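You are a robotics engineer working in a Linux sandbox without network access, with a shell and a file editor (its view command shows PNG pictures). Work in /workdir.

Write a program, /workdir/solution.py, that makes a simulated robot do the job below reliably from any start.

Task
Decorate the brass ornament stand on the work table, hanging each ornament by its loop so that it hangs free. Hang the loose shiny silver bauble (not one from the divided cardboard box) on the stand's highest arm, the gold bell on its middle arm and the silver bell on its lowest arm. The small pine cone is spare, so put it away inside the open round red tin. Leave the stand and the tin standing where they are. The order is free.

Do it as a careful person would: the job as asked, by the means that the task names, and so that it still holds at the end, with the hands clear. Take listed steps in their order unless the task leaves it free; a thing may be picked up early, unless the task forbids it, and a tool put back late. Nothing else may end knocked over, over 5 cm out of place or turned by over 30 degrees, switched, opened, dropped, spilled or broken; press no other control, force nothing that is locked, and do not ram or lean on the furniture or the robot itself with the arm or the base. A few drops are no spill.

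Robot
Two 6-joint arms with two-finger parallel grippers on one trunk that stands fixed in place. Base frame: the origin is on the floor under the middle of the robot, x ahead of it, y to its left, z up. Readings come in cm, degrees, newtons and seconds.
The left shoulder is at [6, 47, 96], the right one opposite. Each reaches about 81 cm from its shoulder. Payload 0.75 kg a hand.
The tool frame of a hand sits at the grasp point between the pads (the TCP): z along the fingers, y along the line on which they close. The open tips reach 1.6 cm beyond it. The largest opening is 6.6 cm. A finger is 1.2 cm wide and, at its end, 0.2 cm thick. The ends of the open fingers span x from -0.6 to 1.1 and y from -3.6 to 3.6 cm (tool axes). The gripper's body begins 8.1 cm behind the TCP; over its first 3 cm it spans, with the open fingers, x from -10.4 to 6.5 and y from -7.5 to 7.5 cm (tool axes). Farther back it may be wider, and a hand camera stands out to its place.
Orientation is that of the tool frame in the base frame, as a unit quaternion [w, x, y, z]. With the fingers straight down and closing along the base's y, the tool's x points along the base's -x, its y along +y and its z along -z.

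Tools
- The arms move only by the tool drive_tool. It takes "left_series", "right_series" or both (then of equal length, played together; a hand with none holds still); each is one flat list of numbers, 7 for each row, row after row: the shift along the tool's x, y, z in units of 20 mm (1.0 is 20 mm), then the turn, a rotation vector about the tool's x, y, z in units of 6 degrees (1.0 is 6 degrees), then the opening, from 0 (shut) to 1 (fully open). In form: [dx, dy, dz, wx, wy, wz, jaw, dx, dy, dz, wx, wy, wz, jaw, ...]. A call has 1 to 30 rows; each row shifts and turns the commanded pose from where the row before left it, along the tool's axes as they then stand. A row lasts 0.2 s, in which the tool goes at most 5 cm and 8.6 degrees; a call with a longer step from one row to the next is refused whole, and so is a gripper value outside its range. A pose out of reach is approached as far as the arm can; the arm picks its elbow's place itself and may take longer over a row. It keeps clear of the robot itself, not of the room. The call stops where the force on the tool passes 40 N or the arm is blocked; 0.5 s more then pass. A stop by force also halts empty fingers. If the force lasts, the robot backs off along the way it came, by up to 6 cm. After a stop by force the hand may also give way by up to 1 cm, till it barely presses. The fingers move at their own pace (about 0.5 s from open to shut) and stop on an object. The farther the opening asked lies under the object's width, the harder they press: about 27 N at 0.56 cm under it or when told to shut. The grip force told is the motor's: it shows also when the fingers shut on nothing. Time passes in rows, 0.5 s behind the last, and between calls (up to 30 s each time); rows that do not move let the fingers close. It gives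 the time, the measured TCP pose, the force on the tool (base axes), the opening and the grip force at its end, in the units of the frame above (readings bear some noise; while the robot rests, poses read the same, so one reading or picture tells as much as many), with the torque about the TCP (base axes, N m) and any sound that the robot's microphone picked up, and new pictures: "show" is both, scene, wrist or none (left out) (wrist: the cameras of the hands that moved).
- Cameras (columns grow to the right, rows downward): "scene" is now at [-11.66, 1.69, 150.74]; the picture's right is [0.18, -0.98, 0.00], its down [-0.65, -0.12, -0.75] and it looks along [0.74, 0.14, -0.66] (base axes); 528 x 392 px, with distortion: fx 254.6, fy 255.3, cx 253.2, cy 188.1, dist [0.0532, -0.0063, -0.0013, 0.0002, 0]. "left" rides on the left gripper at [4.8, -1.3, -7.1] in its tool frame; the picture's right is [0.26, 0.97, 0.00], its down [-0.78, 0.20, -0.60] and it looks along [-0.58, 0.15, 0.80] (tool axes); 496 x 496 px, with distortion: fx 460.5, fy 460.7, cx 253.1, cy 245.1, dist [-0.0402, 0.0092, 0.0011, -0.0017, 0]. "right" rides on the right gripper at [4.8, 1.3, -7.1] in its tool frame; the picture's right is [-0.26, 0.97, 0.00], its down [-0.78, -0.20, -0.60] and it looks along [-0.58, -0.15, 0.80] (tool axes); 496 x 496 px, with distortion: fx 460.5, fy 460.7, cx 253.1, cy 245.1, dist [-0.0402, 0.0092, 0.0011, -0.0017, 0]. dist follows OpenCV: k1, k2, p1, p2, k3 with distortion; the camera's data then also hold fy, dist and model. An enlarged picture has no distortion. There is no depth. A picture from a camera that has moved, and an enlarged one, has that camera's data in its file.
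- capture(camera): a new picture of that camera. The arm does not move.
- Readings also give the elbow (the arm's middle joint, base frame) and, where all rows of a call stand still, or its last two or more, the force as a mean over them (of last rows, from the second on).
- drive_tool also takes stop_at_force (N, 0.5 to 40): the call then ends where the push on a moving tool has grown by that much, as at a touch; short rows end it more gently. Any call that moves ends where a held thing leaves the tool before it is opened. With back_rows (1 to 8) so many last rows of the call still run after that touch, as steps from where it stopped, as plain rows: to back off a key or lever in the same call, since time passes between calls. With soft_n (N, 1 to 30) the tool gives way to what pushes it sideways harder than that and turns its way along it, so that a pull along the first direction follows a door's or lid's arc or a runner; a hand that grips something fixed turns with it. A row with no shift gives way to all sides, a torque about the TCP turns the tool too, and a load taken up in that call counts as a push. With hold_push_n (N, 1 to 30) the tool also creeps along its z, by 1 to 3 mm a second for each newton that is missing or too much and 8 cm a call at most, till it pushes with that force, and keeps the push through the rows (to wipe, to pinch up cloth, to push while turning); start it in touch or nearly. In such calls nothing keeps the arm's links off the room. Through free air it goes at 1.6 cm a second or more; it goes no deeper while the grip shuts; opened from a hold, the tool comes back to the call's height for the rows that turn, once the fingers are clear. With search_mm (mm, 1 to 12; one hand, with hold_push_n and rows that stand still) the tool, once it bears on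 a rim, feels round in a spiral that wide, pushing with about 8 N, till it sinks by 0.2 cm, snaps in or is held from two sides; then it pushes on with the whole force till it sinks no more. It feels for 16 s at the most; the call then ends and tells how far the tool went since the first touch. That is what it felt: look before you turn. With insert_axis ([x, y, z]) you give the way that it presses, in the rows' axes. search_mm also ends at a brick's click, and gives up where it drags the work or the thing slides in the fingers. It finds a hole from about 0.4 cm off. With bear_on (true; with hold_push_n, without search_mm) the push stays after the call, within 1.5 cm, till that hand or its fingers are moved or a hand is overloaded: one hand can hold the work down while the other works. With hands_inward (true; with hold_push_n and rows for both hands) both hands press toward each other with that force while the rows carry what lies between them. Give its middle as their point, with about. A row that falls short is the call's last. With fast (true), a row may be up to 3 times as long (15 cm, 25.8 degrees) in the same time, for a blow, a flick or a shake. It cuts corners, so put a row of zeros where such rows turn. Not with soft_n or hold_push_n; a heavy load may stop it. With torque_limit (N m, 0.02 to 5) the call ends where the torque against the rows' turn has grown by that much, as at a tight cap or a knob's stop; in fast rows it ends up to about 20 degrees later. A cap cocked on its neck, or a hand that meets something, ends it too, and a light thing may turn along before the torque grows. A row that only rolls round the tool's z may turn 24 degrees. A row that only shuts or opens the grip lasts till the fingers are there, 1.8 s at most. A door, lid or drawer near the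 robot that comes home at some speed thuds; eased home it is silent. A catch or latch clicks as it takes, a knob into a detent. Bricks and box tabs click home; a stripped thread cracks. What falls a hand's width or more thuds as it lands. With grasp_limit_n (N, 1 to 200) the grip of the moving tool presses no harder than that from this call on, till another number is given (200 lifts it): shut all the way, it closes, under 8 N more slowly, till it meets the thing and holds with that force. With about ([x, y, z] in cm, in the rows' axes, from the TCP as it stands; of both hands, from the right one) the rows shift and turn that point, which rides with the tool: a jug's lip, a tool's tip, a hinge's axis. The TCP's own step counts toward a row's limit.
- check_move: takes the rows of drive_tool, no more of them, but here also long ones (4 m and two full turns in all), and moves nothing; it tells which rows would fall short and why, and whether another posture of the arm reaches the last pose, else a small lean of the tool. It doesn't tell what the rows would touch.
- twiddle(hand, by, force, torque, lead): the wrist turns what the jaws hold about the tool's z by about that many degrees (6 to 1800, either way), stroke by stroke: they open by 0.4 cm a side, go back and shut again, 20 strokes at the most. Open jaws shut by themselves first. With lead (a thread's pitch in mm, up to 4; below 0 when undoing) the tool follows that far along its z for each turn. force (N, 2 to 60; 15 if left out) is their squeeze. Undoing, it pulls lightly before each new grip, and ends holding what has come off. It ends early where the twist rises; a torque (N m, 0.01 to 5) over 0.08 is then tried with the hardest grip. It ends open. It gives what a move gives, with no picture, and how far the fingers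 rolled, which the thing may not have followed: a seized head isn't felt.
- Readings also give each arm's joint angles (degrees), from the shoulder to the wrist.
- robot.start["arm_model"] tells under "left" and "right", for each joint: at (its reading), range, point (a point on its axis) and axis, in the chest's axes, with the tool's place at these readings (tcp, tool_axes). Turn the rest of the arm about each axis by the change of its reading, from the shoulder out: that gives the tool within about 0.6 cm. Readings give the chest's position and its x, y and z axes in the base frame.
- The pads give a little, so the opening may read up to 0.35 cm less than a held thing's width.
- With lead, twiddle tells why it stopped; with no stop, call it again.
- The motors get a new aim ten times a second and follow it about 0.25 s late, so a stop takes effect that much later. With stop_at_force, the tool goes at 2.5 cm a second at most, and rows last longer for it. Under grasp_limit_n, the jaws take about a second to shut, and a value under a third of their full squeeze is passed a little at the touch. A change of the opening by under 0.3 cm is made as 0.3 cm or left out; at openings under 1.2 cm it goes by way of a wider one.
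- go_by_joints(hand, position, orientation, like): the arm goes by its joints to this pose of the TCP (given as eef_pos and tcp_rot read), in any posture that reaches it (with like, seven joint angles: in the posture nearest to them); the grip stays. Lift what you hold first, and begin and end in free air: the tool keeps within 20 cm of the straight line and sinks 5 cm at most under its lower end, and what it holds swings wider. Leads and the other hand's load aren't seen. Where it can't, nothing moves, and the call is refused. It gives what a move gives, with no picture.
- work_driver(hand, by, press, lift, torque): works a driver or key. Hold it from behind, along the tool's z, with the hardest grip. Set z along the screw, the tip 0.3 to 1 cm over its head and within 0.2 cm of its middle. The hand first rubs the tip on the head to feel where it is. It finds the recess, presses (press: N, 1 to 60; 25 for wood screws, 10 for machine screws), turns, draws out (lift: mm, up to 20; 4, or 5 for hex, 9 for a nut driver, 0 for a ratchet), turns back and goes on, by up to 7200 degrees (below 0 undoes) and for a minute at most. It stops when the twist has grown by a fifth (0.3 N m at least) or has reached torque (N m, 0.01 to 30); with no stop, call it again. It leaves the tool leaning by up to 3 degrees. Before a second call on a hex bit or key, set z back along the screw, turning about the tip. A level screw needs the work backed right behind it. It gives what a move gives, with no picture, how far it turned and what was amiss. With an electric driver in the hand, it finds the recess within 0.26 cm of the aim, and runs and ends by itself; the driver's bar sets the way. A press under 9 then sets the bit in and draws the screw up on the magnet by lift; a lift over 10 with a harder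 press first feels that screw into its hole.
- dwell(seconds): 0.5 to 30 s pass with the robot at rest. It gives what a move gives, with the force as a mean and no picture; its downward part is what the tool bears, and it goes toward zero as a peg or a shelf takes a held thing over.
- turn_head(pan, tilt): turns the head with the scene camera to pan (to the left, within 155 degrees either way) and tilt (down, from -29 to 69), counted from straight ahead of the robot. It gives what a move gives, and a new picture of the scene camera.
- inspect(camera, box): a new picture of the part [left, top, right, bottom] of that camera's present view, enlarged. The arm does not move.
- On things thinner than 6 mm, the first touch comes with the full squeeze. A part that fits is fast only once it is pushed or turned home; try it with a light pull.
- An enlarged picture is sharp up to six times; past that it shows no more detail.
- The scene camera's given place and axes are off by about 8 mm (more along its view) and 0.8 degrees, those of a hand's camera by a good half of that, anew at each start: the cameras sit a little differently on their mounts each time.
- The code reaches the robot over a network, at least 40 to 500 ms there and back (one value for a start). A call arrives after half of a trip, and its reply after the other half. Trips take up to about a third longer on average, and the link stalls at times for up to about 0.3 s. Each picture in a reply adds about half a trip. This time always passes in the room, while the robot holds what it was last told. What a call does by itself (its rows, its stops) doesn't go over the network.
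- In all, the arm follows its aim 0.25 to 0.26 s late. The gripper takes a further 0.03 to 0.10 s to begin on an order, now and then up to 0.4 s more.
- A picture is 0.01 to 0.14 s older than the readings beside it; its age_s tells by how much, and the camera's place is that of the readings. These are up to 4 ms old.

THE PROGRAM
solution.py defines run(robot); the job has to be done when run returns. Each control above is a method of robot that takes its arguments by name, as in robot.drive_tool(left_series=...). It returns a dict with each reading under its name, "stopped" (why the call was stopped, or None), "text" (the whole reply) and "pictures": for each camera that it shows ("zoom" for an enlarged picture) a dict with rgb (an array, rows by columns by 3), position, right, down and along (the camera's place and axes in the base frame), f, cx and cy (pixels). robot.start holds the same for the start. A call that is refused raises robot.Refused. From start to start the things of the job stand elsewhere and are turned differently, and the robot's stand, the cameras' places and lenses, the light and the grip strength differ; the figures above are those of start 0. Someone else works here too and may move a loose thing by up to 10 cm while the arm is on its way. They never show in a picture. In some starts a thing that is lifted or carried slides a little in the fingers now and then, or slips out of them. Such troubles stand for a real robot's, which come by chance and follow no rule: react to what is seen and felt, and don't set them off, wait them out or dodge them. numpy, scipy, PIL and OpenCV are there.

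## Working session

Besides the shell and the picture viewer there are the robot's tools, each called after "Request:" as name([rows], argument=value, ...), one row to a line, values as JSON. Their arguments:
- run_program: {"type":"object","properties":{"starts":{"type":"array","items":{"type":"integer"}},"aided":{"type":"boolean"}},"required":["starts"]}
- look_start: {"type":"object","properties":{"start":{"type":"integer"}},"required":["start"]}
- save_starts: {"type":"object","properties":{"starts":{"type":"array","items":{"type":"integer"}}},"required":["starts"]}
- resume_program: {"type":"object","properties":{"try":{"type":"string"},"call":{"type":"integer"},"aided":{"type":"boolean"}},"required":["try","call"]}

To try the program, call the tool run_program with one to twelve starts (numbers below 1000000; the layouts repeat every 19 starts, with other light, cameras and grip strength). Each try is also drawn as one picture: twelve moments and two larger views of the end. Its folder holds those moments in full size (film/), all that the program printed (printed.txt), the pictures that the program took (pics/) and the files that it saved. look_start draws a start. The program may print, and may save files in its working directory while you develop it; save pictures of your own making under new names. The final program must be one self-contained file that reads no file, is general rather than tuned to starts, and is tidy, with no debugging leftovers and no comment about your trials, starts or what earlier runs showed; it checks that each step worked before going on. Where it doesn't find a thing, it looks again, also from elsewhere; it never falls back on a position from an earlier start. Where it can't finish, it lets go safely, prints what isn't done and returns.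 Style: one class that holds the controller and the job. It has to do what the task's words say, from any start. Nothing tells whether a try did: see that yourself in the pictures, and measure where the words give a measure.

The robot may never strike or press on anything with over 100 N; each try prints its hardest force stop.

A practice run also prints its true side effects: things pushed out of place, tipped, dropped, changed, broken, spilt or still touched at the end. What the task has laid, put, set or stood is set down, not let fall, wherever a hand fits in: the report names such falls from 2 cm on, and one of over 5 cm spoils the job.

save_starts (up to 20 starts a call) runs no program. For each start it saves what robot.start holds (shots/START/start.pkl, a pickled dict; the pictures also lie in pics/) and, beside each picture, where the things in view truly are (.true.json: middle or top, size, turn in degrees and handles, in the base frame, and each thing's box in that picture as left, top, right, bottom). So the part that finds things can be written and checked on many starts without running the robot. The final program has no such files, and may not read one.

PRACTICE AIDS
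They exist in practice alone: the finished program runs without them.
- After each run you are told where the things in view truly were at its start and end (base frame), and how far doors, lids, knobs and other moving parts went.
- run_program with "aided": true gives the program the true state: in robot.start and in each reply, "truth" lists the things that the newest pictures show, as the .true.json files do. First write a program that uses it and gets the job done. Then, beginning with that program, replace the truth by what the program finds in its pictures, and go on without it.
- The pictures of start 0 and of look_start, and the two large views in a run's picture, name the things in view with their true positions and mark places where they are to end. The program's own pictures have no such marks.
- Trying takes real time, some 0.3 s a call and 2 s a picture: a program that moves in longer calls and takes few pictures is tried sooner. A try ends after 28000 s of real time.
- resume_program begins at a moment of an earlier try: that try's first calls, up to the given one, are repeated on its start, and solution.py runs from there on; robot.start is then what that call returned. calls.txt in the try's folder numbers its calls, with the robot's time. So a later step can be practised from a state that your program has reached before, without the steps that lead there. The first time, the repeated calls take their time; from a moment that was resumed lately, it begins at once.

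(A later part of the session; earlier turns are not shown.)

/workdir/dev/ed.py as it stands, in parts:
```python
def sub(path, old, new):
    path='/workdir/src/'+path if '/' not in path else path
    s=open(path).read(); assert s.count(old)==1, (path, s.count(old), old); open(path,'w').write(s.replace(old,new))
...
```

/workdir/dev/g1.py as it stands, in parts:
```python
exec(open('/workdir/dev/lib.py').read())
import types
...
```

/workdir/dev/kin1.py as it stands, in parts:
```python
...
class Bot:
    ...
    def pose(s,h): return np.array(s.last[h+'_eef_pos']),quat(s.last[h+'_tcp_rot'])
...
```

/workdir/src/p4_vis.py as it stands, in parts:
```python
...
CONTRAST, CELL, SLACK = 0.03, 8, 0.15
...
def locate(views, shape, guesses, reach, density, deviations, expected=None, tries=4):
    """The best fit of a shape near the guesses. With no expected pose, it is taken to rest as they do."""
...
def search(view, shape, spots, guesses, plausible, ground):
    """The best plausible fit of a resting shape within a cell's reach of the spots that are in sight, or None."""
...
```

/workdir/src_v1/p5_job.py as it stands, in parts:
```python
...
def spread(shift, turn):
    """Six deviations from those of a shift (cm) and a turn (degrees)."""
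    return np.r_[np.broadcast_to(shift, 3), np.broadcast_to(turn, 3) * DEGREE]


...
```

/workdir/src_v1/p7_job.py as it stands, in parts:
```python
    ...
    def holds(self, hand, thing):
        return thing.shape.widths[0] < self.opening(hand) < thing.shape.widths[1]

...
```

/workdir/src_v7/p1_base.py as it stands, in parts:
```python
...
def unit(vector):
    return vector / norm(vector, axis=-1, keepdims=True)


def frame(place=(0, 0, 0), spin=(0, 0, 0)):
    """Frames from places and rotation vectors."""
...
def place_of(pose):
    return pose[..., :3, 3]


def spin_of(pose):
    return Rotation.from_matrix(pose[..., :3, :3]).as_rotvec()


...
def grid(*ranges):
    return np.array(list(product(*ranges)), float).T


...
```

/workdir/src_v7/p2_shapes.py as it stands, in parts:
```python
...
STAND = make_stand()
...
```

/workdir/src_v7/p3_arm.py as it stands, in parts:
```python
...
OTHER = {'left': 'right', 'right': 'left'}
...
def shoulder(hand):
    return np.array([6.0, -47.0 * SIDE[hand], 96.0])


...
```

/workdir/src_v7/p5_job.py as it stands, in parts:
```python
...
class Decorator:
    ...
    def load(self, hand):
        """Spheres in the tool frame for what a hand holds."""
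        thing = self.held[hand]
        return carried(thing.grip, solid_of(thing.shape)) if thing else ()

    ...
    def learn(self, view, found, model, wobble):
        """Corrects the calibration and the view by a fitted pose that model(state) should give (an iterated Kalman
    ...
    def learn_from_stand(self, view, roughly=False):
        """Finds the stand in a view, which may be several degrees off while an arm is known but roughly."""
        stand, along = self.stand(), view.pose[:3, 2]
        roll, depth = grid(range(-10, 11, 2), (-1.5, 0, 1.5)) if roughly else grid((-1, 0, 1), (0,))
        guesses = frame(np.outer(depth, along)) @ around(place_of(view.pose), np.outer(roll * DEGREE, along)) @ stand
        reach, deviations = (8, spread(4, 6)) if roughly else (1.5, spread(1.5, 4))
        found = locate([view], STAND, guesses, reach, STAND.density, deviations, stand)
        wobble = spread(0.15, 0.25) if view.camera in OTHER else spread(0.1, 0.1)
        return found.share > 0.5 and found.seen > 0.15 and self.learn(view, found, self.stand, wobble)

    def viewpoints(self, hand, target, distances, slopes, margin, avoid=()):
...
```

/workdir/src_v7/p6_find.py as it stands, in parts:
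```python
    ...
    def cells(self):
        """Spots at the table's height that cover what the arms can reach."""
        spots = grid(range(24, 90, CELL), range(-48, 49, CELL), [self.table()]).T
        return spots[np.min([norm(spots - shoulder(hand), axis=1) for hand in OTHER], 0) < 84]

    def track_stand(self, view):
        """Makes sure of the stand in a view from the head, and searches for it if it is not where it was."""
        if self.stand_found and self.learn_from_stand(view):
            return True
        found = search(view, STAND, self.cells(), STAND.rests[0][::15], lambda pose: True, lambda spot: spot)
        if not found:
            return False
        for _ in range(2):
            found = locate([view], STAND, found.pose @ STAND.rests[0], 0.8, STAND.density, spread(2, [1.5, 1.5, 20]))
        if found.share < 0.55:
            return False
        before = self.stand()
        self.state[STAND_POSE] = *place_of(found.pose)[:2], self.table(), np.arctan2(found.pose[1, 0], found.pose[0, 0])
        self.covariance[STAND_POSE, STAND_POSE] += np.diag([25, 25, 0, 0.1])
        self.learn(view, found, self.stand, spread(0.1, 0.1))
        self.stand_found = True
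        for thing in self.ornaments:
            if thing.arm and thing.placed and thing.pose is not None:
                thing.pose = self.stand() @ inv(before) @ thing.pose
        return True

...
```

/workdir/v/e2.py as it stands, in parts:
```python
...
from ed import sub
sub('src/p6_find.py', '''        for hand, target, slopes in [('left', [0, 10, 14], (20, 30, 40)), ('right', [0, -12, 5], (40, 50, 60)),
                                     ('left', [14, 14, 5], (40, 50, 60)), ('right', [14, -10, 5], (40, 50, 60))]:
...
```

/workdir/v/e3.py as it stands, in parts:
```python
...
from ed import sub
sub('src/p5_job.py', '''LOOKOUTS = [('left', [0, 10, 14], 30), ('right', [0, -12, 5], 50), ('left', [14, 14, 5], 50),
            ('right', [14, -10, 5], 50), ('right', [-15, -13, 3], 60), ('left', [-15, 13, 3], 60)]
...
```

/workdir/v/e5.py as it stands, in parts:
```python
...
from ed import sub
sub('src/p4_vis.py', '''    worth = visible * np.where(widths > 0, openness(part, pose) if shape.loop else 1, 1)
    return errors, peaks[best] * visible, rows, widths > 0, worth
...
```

```bash
cd /workdir && cat > v/e6.py <<'EOF'
import sys; sys.path.insert(0,'/workdir/dev')
from ed import sub
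sub('src/p6_find.py', '''        found = search(view, STAND, self.cells(), STAND.rests[0][::15], lambda pose: True, lambda spot: spot)
        if not found:
            return False
        for _ in range(2):
            found = locate([view], STAND, found.pose @ STAND.rests[0], 0.8, STAND.density, spread(2, [1.5, 1.5, 20]))
        if found.share < 0.55:
            return False
''', '''        found = search_stand(view, self.cells())
        if not found:
            return False
''')
sub('src/p5_job.py', '''        return found.share > 0.5 and found.seen > 0.15 and self.learn(view, found, self.stand, wobble)
''', '''        return shows_stand(found) and self.learn(view, found, self.stand, wobble)
''')
s=open('src/p4_vis.py').read().rstrip('\n')+'''


def shows_stand(found):
    """Whether a fit of the stand holds. Its foot and pole fit in any turn, so its arms have to fit on their own."""
    return found.seen > 0.15 and found.share > 0.5 and found.wire_share > 0.55


def search_stand(view, spots):
    """The fit of the stand near one of the spots, or None. Its distance and its turn are bettered by turns."""
    found = search(view, STAND, spots, STAND.rests[0][::15], lambda pose: True, lambda spot: spot)
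    if not found:
        return None
    depths = frame(np.outer(np.linspace(-2, 2, 6), unit(place_of(found.pose - view.pose))))
    for shifts, turns in [(depths, frame()), (frame(), STAND.rests[0])] * 2:
        other = locate([view], STAND, shifts @ found.pose @ turns, 0.8, STAND.density, spread(2, [1.5, 1.5, 20]),
                       tries=6)
        found = max(found, other, key=lambda each: each.score)
    return found if shows_stand(found) else None


'''
open('src/p4_vis.py','w').write(s)
EOF
python3 v/e6.py; awk 'length>120' src/*.py; cat > dev/st2.py <<'EOF'
__name__='x'; exec(open('/workdir/dev/g1.py').read())
import os
runs=sorted(d for d in os.listdir('runs') if d[:3] in sys.argv[1].split(','))
spots=grid(range(24, 90, CELL), range(-48, 49, CELL), [76.]).T
spots=spots[np.min([norm(spots - shoulder(h), axis=1) for h in OTHER], 0) < 84]
for run in runs:
    if not os.path.exists(f'runs/{run}/rec.pkl'): continue
    r=load(run,'search')[0]; v=r['views'][0]; out=[]
    for dz in eval(sys.argv[2]):
        t=time.time(); f=search_stand(v,spots+dz*Z)
        out.append('NONE' if not f else 'yaw %.0f z %.1f s %.2f a %.2f'%(np.degrees(spin_of(f.pose)[2]),f.pose[2,3],f.share,f.wire_share))
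    print(run[4:],' | '.join(out),'%.1fs'%(time.time()-t),flush=True)
EOF
(OMP_NUM_THREADS=1 timeout 550 python3 dev/st2.py 020 '(0,-1.5,1.5)' > v/m1.txt 2>&1 &) ; OMP_NUM_THREADS=1 timeout 550 python3 dev/st2.py 021 '(0,-1.5,1.5)'; sleep 10; cat v/m1.txt
```

```text
start166 yaw 136 z 74.7 s 0.87 a 0.85 | yaw 136 z 74.7 s 0.87 a 0.85 | yaw 134 z 74.9 s 0.84 a 0.72 7.5s
start167 yaw 136 z 74.9 s 0.84 a 0.76 | yaw 136 z 74.9 s 0.84 a 0.76 | yaw 136 z 74.9 s 0.85 a 0.77 7.2s
start168 yaw 134 z 76.2 s 0.86 a 0.78 | yaw 134 z 76.2 s 0.86 a 0.78 | yaw 134 z 76.2 s 0.86 a 0.78 7.2s
start169 yaw 135 z 75.9 s 0.85 a 0.77 | yaw 135 z 75.9 s 0.86 a 0.78 | yaw 135 z 75.9 s 0.86 a 0.78 7.1s
start170 yaw 136 z 74.5 s 0.86 a 0.75 | yaw 136 z 74.5 s 0.86 a 0.77 | yaw 136 z 74.5 s 0.85 a 0.74 7.1s
start171 yaw 134 z 75.9 s 0.86 a 0.82 | yaw 134 z 75.9 s 0.86 a 0.82 | yaw 134 z 75.9 s 0.86 a 0.82 7.5s
start172 yaw 135 z 75.5 s 0.86 a 0.74 | yaw 135 z 75.5 s 0.85 a 0.74 | yaw 135 z 75.3 s 0.85 a 0.73 7.0s
start173 yaw 135 z 77.5 s 0.87 a 0.76 | yaw 135 z 77.5 s 0.87 a 0.78 | yaw 135 z 77.5 s 0.87 a 0.78 6.8s
start174 yaw 136 z 76.2 s 0.85 a 0.80 | yaw 136 z 76.4 s 0.85 a 0.78 | yaw 136 z 76.4 s 0.85 a 0.78 6.6s
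start175 yaw 135 z 76.3 s 0.86 a 0.78 | yaw 135 z 76.2 s 0.86 a 0.77 | yaw 135 z 76.2 s 0.85 a 0.77 6.7s
start176 yaw 135 z 76.1 s 0.87 a 0.82 | yaw 135 z 76.1 s 0.87 a 0.82 | yaw 135 z 76.1 s 0.87 a 0.84 7.4s
start177 yaw 135 z 74.7 s 0.84 a 0.77 | yaw 135 z 74.7 s 0.85 a 0.77 | yaw 135 z 74.7 s 0.84 a 0.77 6.9s
start134 yaw 135 z 77.5 s 0.85 a 0.75 | yaw 135 z 77.5 s 0.86 a 0.76 | yaw 135 z 77.5 s 0.85 a 0.75 7.6s
start149 yaw 135 z 75.9 s 0.87 a 0.80 | yaw 135 z 75.9 s 0.86 a 0.78 | yaw 135 z 75.9 s 0.87 a 0.78 7.6s
start157 yaw 135 z 75.1 s 0.87 a 0.83 | yaw 135 z 75.1 s 0.87 a 0.82 | yaw 135 z 75.1 s 0.87 a 0.83 7.1s
start158 yaw 136 z 75.7 s 0.87 a 0.83 | yaw 136 z 75.7 s 0.87 a 0.82 | yaw 136 z 75.7 s 0.87 a 0.82 7.2s
start159 yaw 135 z 75.7 s 0.84 a 0.76 | yaw 135 z 75.7 s 0.85 a 0.78 | yaw 135 z 75.7 s 0.84 a 0.76 7.0s
start160 yaw 134 z 75.6 s 0.85 a 0.74 | yaw 134 z 75.6 s 0.85 a 0.75 | yaw 135 z 75.6 s 0.85 a 0.76 7.5s
start161 yaw 134 z 75.2 s 0.85 a 0.80 | yaw 134 z 75.2 s 0.85 a 0.80 | yaw 134 z 75.2 s 0.84 a 0.80 6.9s
start162 yaw 135 z 77.0 s 0.86 a 0.79 | yaw 135 z 77.2 s 0.85 a 0.72 | yaw 135 z 77.0 s 0.85 a 0.76 6.7s
start163 yaw 135 z 77.2 s 0.86 a 0.79 | NONE | yaw 135 z 77.4 s 0.85 a 0.75 6.7s
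start164 yaw 136 z 75.4 s 0.86 a 0.75 | yaw 136 z 75.4 s 0.85 a 0.73 | yaw 136 z 75.2 s 0.85 a 0.75 6.8s
start165 yaw 134 z 76.4 s 0.86 a 0.79 | yaw 134 z 76.4 s 0.86 a 0.79 | yaw 135 z 76.4 s 0.86 a 0.80 6.9s
start58 yaw 135 z 74.2 s 0.84 a 0.76 | yaw 135 z 74.1 s 0.85 a 0.77 | yaw 135 z 74.2 s 0.85 a 0.76 7.1s
```

```bash
cd /workdir && for r in 021_start170 021_start166; do n=$(grep -n '!! handle' runs/$r/log.txt | head -1 | cut -d: -f1); sed -n "$((n-32)),$((n+16))p" runs/$r/log.txt | grep -v "follow\|learn\|confirm [TC]" | cut -c1-180; echo; done
```

```text
 117.5 c30   locate 23 confirm BELL share 0.78 wire 0.81 seen 1.00 n 1 at [65.6  19.63 75.89] axis [-0.03 -0.01  1.  ]
 117.5 c30   locate 24 confirm BAUBLE share 0.72 wire 0.60 seen 1.00 n 1 at [75.37 26.62 78.95] axis [ 0.65  0.65 -0.39]
 117.5 c30   locate 26 confirm BELL share 0.74 wire 0.75 seen 1.00 n 1 at [46.24  0.4  75.95] axis [-0.03 -0.    1.  ]
 117.5 c30 surveyed [('tin', 'seen'), ('gold bell', 'seen'), ('silver bauble', 'seen'), ('pine cone', 'seen'), ('silver bell', 'seen')]
 117.5 c30 handle gold bell
 117.5 c30 plan gold bell left True cost 12.2 | pick head -56 pitch 34 yz 0.04 xz -0.83 | goal head -48 pitch 30 yz -0.16 xz -0.85 tilt 10 yaw 10 hold [ 0.4 -0.1  3.7] q [  15.   5
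 133.9 c33   locate 27 go_and_see BELL share 0.73 wire 0.78 seen 1.00 n 1 at [65.41 19.17 75.46] axis [-0.  0.  1.]
 133.9 c33 plan gold bell left True cost 12.0 | pick head -56 pitch 34 yz -0.00 xz -0.83 | goal head -48 pitch 30 yz -0.16 xz -0.85 tilt 10 yaw 10 hold [ 0.4 -0.1  3.7] q [  15.   
 150.4 c36   watch right [  2.76 -24.    29.56]
 150.4 c36 pick_up left gold bell
 152.8 c37   jaw left 5.2 -> 5.11 0.0
 152.8 c38   locate 28 pick_up BELL share 0.55 wire 0.49 seen 0.95 n 1 d [ 1.1 -1.1  0.  -0.5  1.2 -0.5]
 152.8 c38   !! pick_up the gold bell has moved
 152.8 c38   !! handle the gold bell has moved
 163.1 c40   jaw left 6.6 -> 6.6 0.1
 171.4 c46   locate 31 confirm BELL share 0.77 wire 0.81 seen 1.00 n 1 at [65.7  19.66 75.78] axis [-0.03 -0.01  1.  ]
 171.4 c46   locate 32 confirm BAUBLE share 0.73 wire 0.57 seen 1.00 n 1 at [75.36 26.63 78.97] axis [ 0.65  0.65 -0.39]
 171.4 c46   locate 34 confirm BELL share 0.77 wire 0.77 seen 1.00 n 1 at [46.22  0.41 76.01] axis [-0.03 -0.    1.  ]
 171.4 c46 surveyed [('tin', 'seen'), ('gold bell', 'seen'), ('silver bauble', 'seen'), ('pine cone', 'seen'), ('silver bell', 'seen')]
 171.4 c46 handle gold bell
 171.4 c46 plan gold bell left True cost 15.0 | pick head -55 pitch 46 yz -0.03 xz 0.70 | goal head -57 pitch 36 yz 0.32 xz 0.74 tilt 20 yaw 9 hold [ 0.7 -0.1  3.5] q [ 16.  54.  6
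 185.8 c48   locate 35 go_and_see BELL share 0.76 wire 0.66 seen 1.00 n 1 at [65.66 19.78 75.63] axis [-0.04 -0.02  1.  ]
 185.8 c48 plan gold bell left True cost 15.0 | pick head -55 pitch 46 yz -0.04 xz 0.70 | goal head -57 pitch 36 yz 0.32 xz 0.74 tilt 20 yaw 9 hold [ 0.7 -0.1  3.5] q [ 16.  53.  6

  99.5 c27   locate 26 confirm BELL share 0.66 wire 0.67 seen 1.00 n 1 at [46.49  0.7  76.14] axis [-0.01 -0.    1.  ]
  99.5 c27 surveyed [('tin', 'seen'), ('gold bell', 'seen'), ('silver bauble', 'seen'), ('pine cone', 'seen'), ('silver bell', 'seen')]
  99.5 c27 handle gold bell
  99.5 c27 plan gold bell left True cost 15.4 | pick head 10 pitch 30 yz -0.00 xz -0.86 | goal head -26 pitch 30 yz 0.00 xz -0.87 tilt 0 yaw 30 hold [ 0.4 -0.3  3.2] q [ 34.  61.  
 113.4 c29   locate 27 go_and_see BELL share 0.72 wire 0.77 seen 1.00 n 1 at [68.39 20.16 76.07] axis [-0.01 -0.    1.  ]
 113.4 c29 plan gold bell left True cost 15.9 | pick head 11 pitch 30 yz 0.00 xz -0.87 | goal head -26 pitch 30 yz 0.00 xz -0.87 tilt 0 yaw 30 hold [ 0.4 -0.3  3.2] q [ 34.  62.  6
 131.7 c32   watch right [  2.69 -29.89  30.6 ]
 131.7 c32 pick_up left gold bell
 131.7 c33   locate 28 pick_up BELL share 0.74 wire 0.83 seen 0.75 n 1 d [-0.2 -0.1  0.1 -0.2  0.2 -0.7]
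 134.4 c35   locate 29 pick_up BELL share 0.77 wire 0.82 seen 0.80 n 1 d [ 0.1 -0.   0.  -0.9 -0.1  0.2]
 141.6 c37   jaw left 0 -> 3.49 12.7
 144.3 c38 hang left gold bell
 154.2 c42   locate 32 measure_grip BELL share 0.64 wire 0.66 seen 0.70 n 1 d [ 0.1  1.2 -0.3  0.6 -0.8 -0.4]
 154.2 c42   grip True change [ 0.55  1.09 -0.22 -0.06 -0.48  0.98] loop in arm [14.64  0.27  0.07]
 157.1 c44   locate 34 measure_grip BELL share 0.64 wire 0.63 seen 0.68 n 1 d [ 0.   0.2 -0.   0.6 -0.4 -2. ]
 157.1 c44   grip True change [ 0.04  0.15 -0.05  1.38 -0.13  1.6 ] loop in arm [13.67  0.09  0.48]
 157.1 c44   !! hang its place is out of reach with this grip
 157.1 c44   !! handle its place is out of reach with this grip
 160.4 c45   jaw left 0 -> 3.49 11.8
 160.4 c45 put_back left gold bell
 170.6 c47 set_down left gold bell
 174.4 c48 let_go left gold bell
 178.0 c49   jaw left 6.6 -> 6.56 0.0
 197.9 c57   locate 37 confirm BELL share 0.70 wire 0.69 seen 1.00 n 1 at [68.13 20.32 76.2 ] axis [-0. -0.  1.]
 197.9 c57   locate 38 confirm BAUBLE share 0.74 wire 0.77 seen 1.00 n 1 at [75.51 27.12 79.13] axis [ 0.66  0.65 -0.38]
```

```bash
cd /workdir && ls && cat dev/build.sh && wc -l src/*.py && awk 'length>120' src/*.py | head
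```

```text
__pycache__
dev
pics
runs
shots
solution.py
src
src_v1
src_v2
src_v3
src_v4
src_v5
src_v6
src_v7
start0
v
#!/bin/bash
cd /workdir; cat src/p[1-7]*.py > solution.py; for f in "$@"; do cat dev/$f.py >> solution.py; done; python3 -m py_compile solution.py; wc -l solution.py
   97 src/p1_base.py
  110 src/p2_shapes.py
  124 src/p3_arm.py
  383 src/p4_vis.py
  333 src/p5_job.py
  127 src/p6_find.py
  417 src/p7_job.py
 1591 total
```

```bash
cd /workdir && cat src/p1_base.py src/p2_shapes.py src/p3_arm.py
```

```text
"""Hangs three ornaments on the brass stand and puts the spare pine cone into the tin.

Things are found by fitting their outlines to pictures. Pictures of the stand and of the fingers also
calibrate the arms and cameras. One hand carries, while the other hand's camera watches the loop.
Lengths are in cm, angles in radians, and poses are 4 x 4 frames in the robot's base frame.
"""
from itertools import product
from types import SimpleNamespace as Data

import cv2
import numpy as np
from numpy.linalg import inv, norm
from scipy.spatial.transform import Rotation

X, Y, Z = np.eye(3)
DEGREE = np.pi / 180


def altered(data, **changes):
    return Data(**{**vars(data), **changes})


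# ---------------------------------------------------------------- frames

def unit(vector):
    return vector / norm(vector, axis=-1, keepdims=True)


def frame(place=(0, 0, 0), spin=(0, 0, 0)):
    """Frames from places and rotation vectors."""
    place, spin = np.broadcast_arrays(np.asarray(place, float), np.asarray(spin, float))
    pose = np.zeros(place.shape[:-1] + (4, 4))
    pose[..., :3, :3] = Rotation.from_rotvec(np.array(spin).reshape(-1, 3)).as_matrix().reshape(place.shape + (3,))
    pose[..., :3, 3], pose[..., 3, 3] = place, 1
    return pose


def from_axes(place, *axes):
    pose = frame(place)
    pose[..., :3, :3] = np.stack(axes, -1)
    return pose


def about(axis, angle):
    return frame(spin=np.multiply.outer(angle, axis))


def around(pivot, spin):
    return frame(pivot, spin) @ frame(-pivot)


def place_of(pose):
    return pose[..., :3, 3]


def spin_of(pose):
    return Rotation.from_matrix(pose[..., :3, :3]).as_rotvec()


def apply(pose, points):
    return points @ np.swapaxes(pose[..., :3, :3], -1, -2) + place_of(pose)


def difference(pose, other, anchor):
    """The shift of an anchor point and the turn that lead from the other pose to this one."""
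    return np.r_[apply(pose, anchor) - apply(other, anchor), spin_of(pose @ inv(other))]


def likeness(poses, other, width):
    """From 1 for poses like the other one to 0 for those far from it; `width` is a turn, which 6 cm weigh as 1."""
    apart = norm(place_of(poses - other), axis=1) / 6 + norm(spin_of(poses @ inv(other)), axis=1)
    return np.exp(-(apart / width) ** 2)


def spread(shift, turn):
    """Six deviations from those of a shift (cm) and a turn (degrees)."""
    return np.r_[np.broadcast_to(shift, 3), np.broadcast_to(turn, 3) * DEGREE]


def grid(*ranges):
    return np.array(list(product(*ranges)), float).T


def circle(count):
    angle = np.arange(count) * 2 * np.pi / count
    return np.column_stack([np.cos(angle), np.sin(angle), 0 * angle])


def balls(centres, radius):
    centres = np.reshape(centres, (-1, 3))
    return np.column_stack([centres, np.broadcast_to(radius, len(centres))])


def carried(pose, spheres):
    return balls(apply(pose, spheres[:, :3]), spheres[:, 3])


# ---------------------------------------------------------------- the things

TABLE_HEIGHT = 76.0
LOOP_RADIUS, WIRE_RADIUS = 1.88, 0.08
ROD_RADIUS, ROD_LENGTH, ROD_TIP = 0.25, 10.0, np.array([10.8, 0, 0.8])
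ARMS = {'highest': frame(33 * Z), 'middle': frame(26 * Z, -65 * DEGREE * Z), 'lowest': frame(20 * Z, 65 * DEGREE * Z)}
RING = circle(48)[:, [0, 2, 1]]
LEANS = np.vstack([frame(spin=tilt * circle(1 + int(105 * np.sin(tilt)))) for tilt in np.arange(0, np.pi, 0.06)])


def make_shape(profile, middle, size, solid=None, creases=(), rods=(), loop=None, ball=None, pitch=0.25, **more):
    """A turned body (radius and height pairs, from the foot up) with straight rods, a wire loop or a ball.

    All of it lies within `size` of the height `middle` on its axis; `solid` holds spheres that stand for it. A loose
    thing also has its ways to rest, its grasps and the least, usual and most width that the fingers hold it by."""
    points, tangents, radii = [np.zeros((0, 3))], [np.zeros((0, 3))], [np.zeros(0)]
    for start, end, radius, gap in rods:
        count = max(2, round(norm(end - start) / gap))
        points.append(start + np.outer((np.arange(count) + 0.5) / count, end - start))
        tangents.append(np.tile(unit(end - start), (count, 1)))
        radii.append(np.full(count, radius))
    if loop:
        points.append(loop * Z + LOOP_RADIUS * RING)
        tangents.append(np.cross(RING, Y))
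        radii.append(np.full(len(RING), WIRE_RADIUS))
    return Data(profile=np.array(profile, float), middle=middle * Z, size=size, solid=solid, creases=creases, loop=loop,
                ball=ball, pitch=pitch, leans=LEANS if ball else frame()[None],
                wires=(np.vstack(points), np.vstack(tangents), np.concatenate(radii)), **more)


def make_stand():
    rods = [(3.3 * Z, 35.9 * Z, 0.55, 1.0)]
    solid = [balls(np.linspace(3 * Z, 38 * Z, 24), 0.9), balls(6.5 * circle(18) + 0.2 * Z, 1.1),
             balls(3.6 * circle(7) - 0.5 * Z, 2.3)]
    for arm in ARMS.values():
        root, bend, tip = apply(arm, np.array([0.9 * X, ROD_LENGTH * X, ROD_TIP]))
        rods += [(root, bend, ROD_RADIUS, 0.5), (bend, tip, ROD_RADIUS, 0.3)]
        solid.append(balls([*np.linspace(root, bend, 8), tip], 0.45))
    profile = [(0, 0), (7.5, 0), (7.5, 0.8), (1.6, 1.8), (0.55, 3), (0, 3.01), (0, 36.09), (0.55, 36.1), (1, 37.1),
               (0, 38.5)]
    boxes = Data(frames=np.array([frame(19 * Z)] + [arm @ frame(5.4 * X) for arm in ARMS.values()]),
                 halves=np.array([19 * Z] + [5.4 * X] * 3), radii=np.array([0.5, 0.15, 0.15, 0.15]))
    return make_shape(profile, 20, 22, np.vstack(solid), (2,), rods, pitch=0.5, density=11, boxes=boxes,
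                      rests=[about(Z, np.arange(0, 360, 6) * DEGREE)])


def make_fingers(opening):
    """The edges of both fingertips that a hand's camera sees, in the tool frame."""
    inner, outer = np.array([-0.17, opening / 2, 1.6]), np.array([0.82, opening / 2, 1.6])
    ridge = outer + 0.16 * Y
    edges = [(inner, outer, 0.06), (inner, inner + [-1.21, 0.33, -3.5], 0.15), (ridge, ridge + [0.41, 0.85, -2], 0.08)]
    return make_shape([(0, 0), (0, 0.01)], 1.0, 4.5,
                      rods=[(a * side, b * side, 0, gap) for a, b, gap in edges for side in ([1, 1, 1], [1, -1, 1])])


def upright(count):
    return about(Z, np.arange(count) * np.pi / count)


def tilted(height, tilt, rolls):
    roll, heading = grid(rolls, np.arange(0, 360, 22.5)) * DEGREE
    return frame(height * Z) @ about(Z, heading) @ about(X, tilt * DEGREE) @ about(Z, roll)


def grasps(height, depth, opening, pitches, rolls, best_pitch, cost=0):
    """Tool poses in a thing's own frame, with costs, that hold it at a height on its axis, `depth` behind the TCP."""
    bearing, pitch, roll = grid(range(0, 360, 12), pitches, rolls)
    poses = (frame(height * Z) @ about(Z, bearing * DEGREE) @ about(Y, (90 + pitch) * DEGREE)
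             @ about(Z, roll * DEGREE) @ frame([-0.25, 0, depth]))
    return Data(poses=poses, costs=cost + ((pitch - best_pitch) / 45) ** 2, opening=opening)


STAND = make_stand()
BELL = make_shape([(0, 0), (2.8, 0), (2.06, 1.44), (1.82, 2.6), (1.59, 3.97), (1.09, 5.05), (0, 5.5)], 4.0, 5.5,
                  balls([0.6 * Z, 3.5 * Z], [2.8, 2.0]), (5,), loop=7.24, density=18, widths=(2.4, 3.4, 5.2),
                  rests=[upright(8), tilted(2.72, 102, (0, 45, 90, 135)), tilted(0.5, 11, (0, 60, 120))],
                  grasps=[grasps(3.15, 0.4, 6.6, range(-50, 66, 8), (0, 180), 25),
                          grasps(3.15, -0.7, 5.2, range(-62, 71, 6), (0, 180), 25, 4),
                          grasps(3.15, -0.7, 5.8, range(-62, 71, 6), (-25, -13, 13, 25, 155, 167, 193, 205), 25, 12)])
BAUBLE = make_shape([(0, 2.9), (0.57, 2.9), (0.57, 3.72), (0, 3.72)], 0, 7.0, balls(0 * Z, 3.0), (2,), loop=5.6,
                    ball=3.0, density=18, widths=(4.8, 5.7, 6.3),
                    rests=[tilted(3.0, 113, (0,)), tilted(3.0, 103, (45, 90, 135))],
                    grasps=[grasps(0, 0.4, 6.6, range(-60, 61, 10), range(0, 360, 15), 0),
                            grasps(0, -0.7, 6.6, range(-75, 66, 10), range(0, 360, 10), 0, 5)])
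CONE = make_shape([(0, 0), (1, 0), (2, 1), (2.25, 2.2), (2, 3.7), (1.2, 5.2), (0.5, 6.2), (0, 6.2)], 4.0, 6.0,
                  balls([2.2 * Z, 4.4 * Z], [2.5, 1.8]), loop=8.0, density=6, widths=(2.4, 4.3, 5.6),
                  rests=[upright(8), tilted(2.7, 100, (0, 60, 120))],
                  grasps=[grasps(2.8, -0.6, 6.6, range(-60, 81, 10), (0, 180), 40),
                          grasps(3.0, -0.8, 6.0, range(-60, 81, 7), np.r_[-30:31:15, 150:211:15], 40, 6),
                          grasps(3.7, -0.6, 6.6, range(-60, 81, 10), (0, 180), 40, 6)])
TIN = make_shape([(0, 0), (5.05, 0), (5.05, 5.45), (0, 5.45)], 2.75, 6.0,
                 balls([5.1 * circle(40) + height * Z for height in (2.8, 5.3)], 0.15), (2,), pitch=0.4, density=12,
                 rests=[upright(1)])

# A thing's name, shape and arm, and the least and most that it is brighter, warmer and greener than the table.
THINGS = [('tin', TIN, None, [-3, 0.1, -2], [-0.4, 2, -0.22]),
          ('gold bell', BELL, 'middle', [-1.3, 0.2, -0.03], [0.3, 1.2, 0.4]),
          ('silver bauble', BAUBLE, 'highest', [-0.8, -0.6, -0.15], [0.6, 0.12, 0.12]),
          ('pine cone', CONE, None, [-1.8, -0.4, -0.2], [-0.48, 0.2, 0.12]),
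          ('silver bell', BELL, 'lowest', [-0.68, -0.5, -0.1], [0.5, 0.2, 0.1])]


def solid_loop(shape):
    return balls(shape.loop * Z + LOOP_RADIUS * RING[::4], 0.3) if shape.loop else np.zeros((0, 4))


def solid_of(shape):
    return np.vstack([shape.solid, solid_loop(shape)])


# ---------------------------------------------------------------- the arms

OTHER = {'left': 'right', 'right': 'left'}
SIDE = {'left': -1, 'right': 1}
UPPER_ARM, FOREARM, HAND_LENGTH, FULL_OPENING = np.array([5.95, 0, 30]), 30.0, 20.0, 6.6
UPPER_ARM_SLANT = np.arctan2(UPPER_ARM[0], UPPER_ARM[2])
LOWEST, HIGHEST = np.radians([[-170, -98, 20, -168, 10, -168], [170, 68.5, 160, 168, 120, 168]])
EASY, PARKED = np.radians([[-170, -98, 45, -168, 18, -168], [-25, -25, 85, 0, 95, 0]])
TRUNK = balls(np.linspace([4, -60, 74], [4, 60, 74], 13), 14)
FINGERS = slice(6, 14)


def shoulder(hand):
    return np.array([6.0, -47.0 * SIDE[hand], 96.0])


def links(hand, joints):
    """The frames of the upper arm, the forearm and the tool."""
    angles = np.moveaxis(joints * [SIDE[hand], 1, 1, SIDE[hand], 1, SIDE[hand]], -1, 0)
    upper = frame(shoulder(hand)) @ about(Z, angles[0]) @ about(Y, angles[1])
    fore = upper @ frame(UPPER_ARM) @ about(Y, angles[2])
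    wrist = fore @ frame(FOREARM * Z) @ about(Z, angles[3]) @ about(Y, angles[4]) @ about(Z, angles[5])
    return upper, fore, wrist @ frame(HAND_LENGTH * Z)


def solve(hand, tool):
    """The joint angles for tool poses, elbow up; out of reach, the elbow comes out straight."""
    wrist = apply(tool, -HAND_LENGTH * Z) - shoulder(hand)
    span, upper = norm(wrist, axis=-1), norm(UPPER_ARM)
    bend = np.arccos(np.clip((span ** 2 - upper ** 2 - FOREARM ** 2) / (2 * upper * FOREARM), -1, 1))
    waist = np.arctan2(wrist[..., 1], wrist[..., 0])
    lean = np.arccos(wrist[..., 2] / span) - np.arctan2(FOREARM * np.sin(bend), upper + FOREARM * np.cos(bend))
    rest = about(Y, -lean - bend) @ about(Z, -waist) @ tool
    return np.stack([SIDE[hand] * waist, lean - UPPER_ARM_SLANT, bend + UPPER_ARM_SLANT,
                     SIDE[hand] * np.arctan2(rest[..., 1, 2], rest[..., 0, 2]),
                     np.arccos(np.clip(rest[..., 2, 2], -1, 1)),
                     SIDE[hand] * np.arctan2(rest[..., 2, 1], -rest[..., 2, 0])], -1)


def strain(joints):
    """A cost that grows towards the ends of the joints' ranges and is infinite beyond them. A stretched elbow costs
    too, since the joints' friction then reads as a large force."""
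    room = np.minimum(joints - LOWEST, HIGHEST - joints) / (15 * DEGREE)
    stretch = np.maximum(58 - joints[..., 2] / DEGREE, 0) / 15
    return np.where((room > 0).all(-1), 2 * (np.maximum(1 - room, 0) ** 2).sum(-1) + 2 * stretch ** 2, np.inf)


def straight_way(hand, start, goal, shares):
    """Postures between two others in which the wrist turns evenly while the TCP keeps near the straight line."""
    path, (first, last) = start + shares * (goal - start), place_of(links(hand, np.array([start, goal]))[2])
    for _ in range(8):
        tools = links(hand, path)[2]
        shifted = frame(0.5 * (first + shares * (last - first) - place_of(tools))) @ tools
        path[:, :3] = solve(hand, shifted)[:, :3]
    return path


def lag(hand, joints):
    """How far the joints rest beyond their command, by weight and friction, after falling and after rising angles."""
    upper, fore, tool = links(hand, joints)
    levers = np.array([upper[:3, :3] @ unit(UPPER_ARM), fore[:3, 2], tool[:3, 2]]) @ np.cross(upper[:3, 1], Z)
    return np.radians([[0.15, levers @ [1.76, 1.94, 0.75] - 1.01, levers @ [0, 0.75, 0.07] + 0.05, 0.2, 0.35, 0.2],
                       [-0.15, levers @ [0.57, 0.17, 0.2] - 0.72, levers @ [0, 0.49, 0.07] - 0.65, -0.2, -0.2, -0.2]])


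def arm_boxes(hand, joints, opening, load=()):
    """An arm as rounded boxes (frames, half sizes, radii), with spheres in the tool frame as its load."""
    upper, fore, tool = links(hand, joints)
    parts = [([0, 0, -10.3], [3, 7.5, 2.2], 0), ([-6.6, 0, -11], [4.6, 2.6, 3], 0), ([0, 0, -17.5], [3.2, 3.2, 5.5], 0),
             ([4.35, 1.3 * SIDE[hand], -8.9], [2.35, 2, 2.1], 0)]
    for (near, far), side in product([(0, 1.5), (1.5, 3.2), (3.2, 5.5), (5.5, 9.7)], (-1, 1)):
        depth = 0.25 * near + 0.75 * far
        low = np.array([-0.17 - 0.345 * depth, opening / 2 + 0.095 * near, 1.6 - far])
        high = np.array([0.82 + 0.205 * depth, opening / 2 + min(0.16 + 0.425 * depth, 2.6), 1.6 - near])
        parts.append(((low + high) / 2 * [1, side, 1], (high - low) / 2, 0))
    parts += [(sphere[:3], [0, 0, 0], sphere[3]) for sphere in load]
    centres, halves, radii = zip(*parts)
    limbs = np.stack([upper @ frame(0.75 * UPPER_ARM, UPPER_ARM_SLANT * Y), fore @ frame(FOREARM / 2 * Z)], -3)
    return Data(frames=np.concatenate([limbs, tool[..., None, :, :] @ frame(centres)], -3),
                halves=np.vstack([7.5 * Z, 15 * Z, halves]), radii=np.r_[4.5, 4, radii])


def arm_balls(hand, joints):
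    """Generous spheres round an arm, for the other one to keep away from."""
    upper, fore, tool = links(hand, joints)
    hand_points = np.array([[0, 0, -15], [0, 5, -10], [0, -5, -10], [-7, 0, -11], [4, 0, -9], [0, 0, -2]])
    return balls(np.vstack([np.linspace(place_of(upper), place_of(fore), 4), apply(tool, hand_points),
                            np.linspace(place_of(fore), apply(fore, FOREARM * Z), 5)[1:]]), 7.5)


def clearance(boxes, spheres, floor):
    """The least distance from an arm's boxes to the spheres and the table top, which the fingers may come closer to."""
    axes, places = boxes.frames[..., :3, :3].astype(np.float32), place_of(boxes.frames).astype(np.float32)
    outside = np.abs(spheres[:, :3].astype(np.float32) @ axes - places[..., None, :] @ axes)
    outside = np.maximum(outside - boxes.halves[:, None].astype(np.float32), 0)
    gaps = np.sqrt(np.einsum('...i,...i', outside, outside)) - spheres[:, 3].astype(np.float32)
    heights = places[..., 2] - (np.abs(axes[..., 2, :]) * boxes.halves).sum(-1) - floor
    heights[..., FINGERS] += np.minimum(2 * heights[..., FINGERS] - 0.9, 1.3)
    return (np.minimum(gaps.min(-1), heights) - boxes.radii).min(-1)


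def hidden(eyes, points, boxes):
    """Whether one of the boxes lies between an eye and a point."""
    back, halves = inv(boxes.frames), boxes.halves + boxes.radii[:, None] + 0.15
    start, end = (np.einsum('bij,...j->...bi', back[:, :3, :3], ends) + place_of(back) for ends in (eyes, points))
    low, high = ((side * halves - start) / (end - start + 1e-9) for side in (-1, 1))
    enter, leave = np.minimum(low, high).max(-1), np.maximum(low, high).min(-1)
    return ((enter < leave) & (enter > 0) & (enter < 1)).any(-1)


def cubes(spheres):
    return Data(frames=frame(spheres[:, :3]), halves=0 * spheres[:, :3], radii=spheres[:, 3])


def joined(*sets):
    return Data(**{key: np.concatenate([vars(boxes)[key] for boxes in sets]) for key in vars(sets[0])})


def resampled(path, lengths, shares):
    """The rows of a path at shares of its length; `lengths` are those of its legs."""
    travelled = np.r_[0, np.cumsum(lengths + 1e-9)]
    return np.column_stack([np.interp(shares * travelled[-1], travelled, column) for column in path.T])
```

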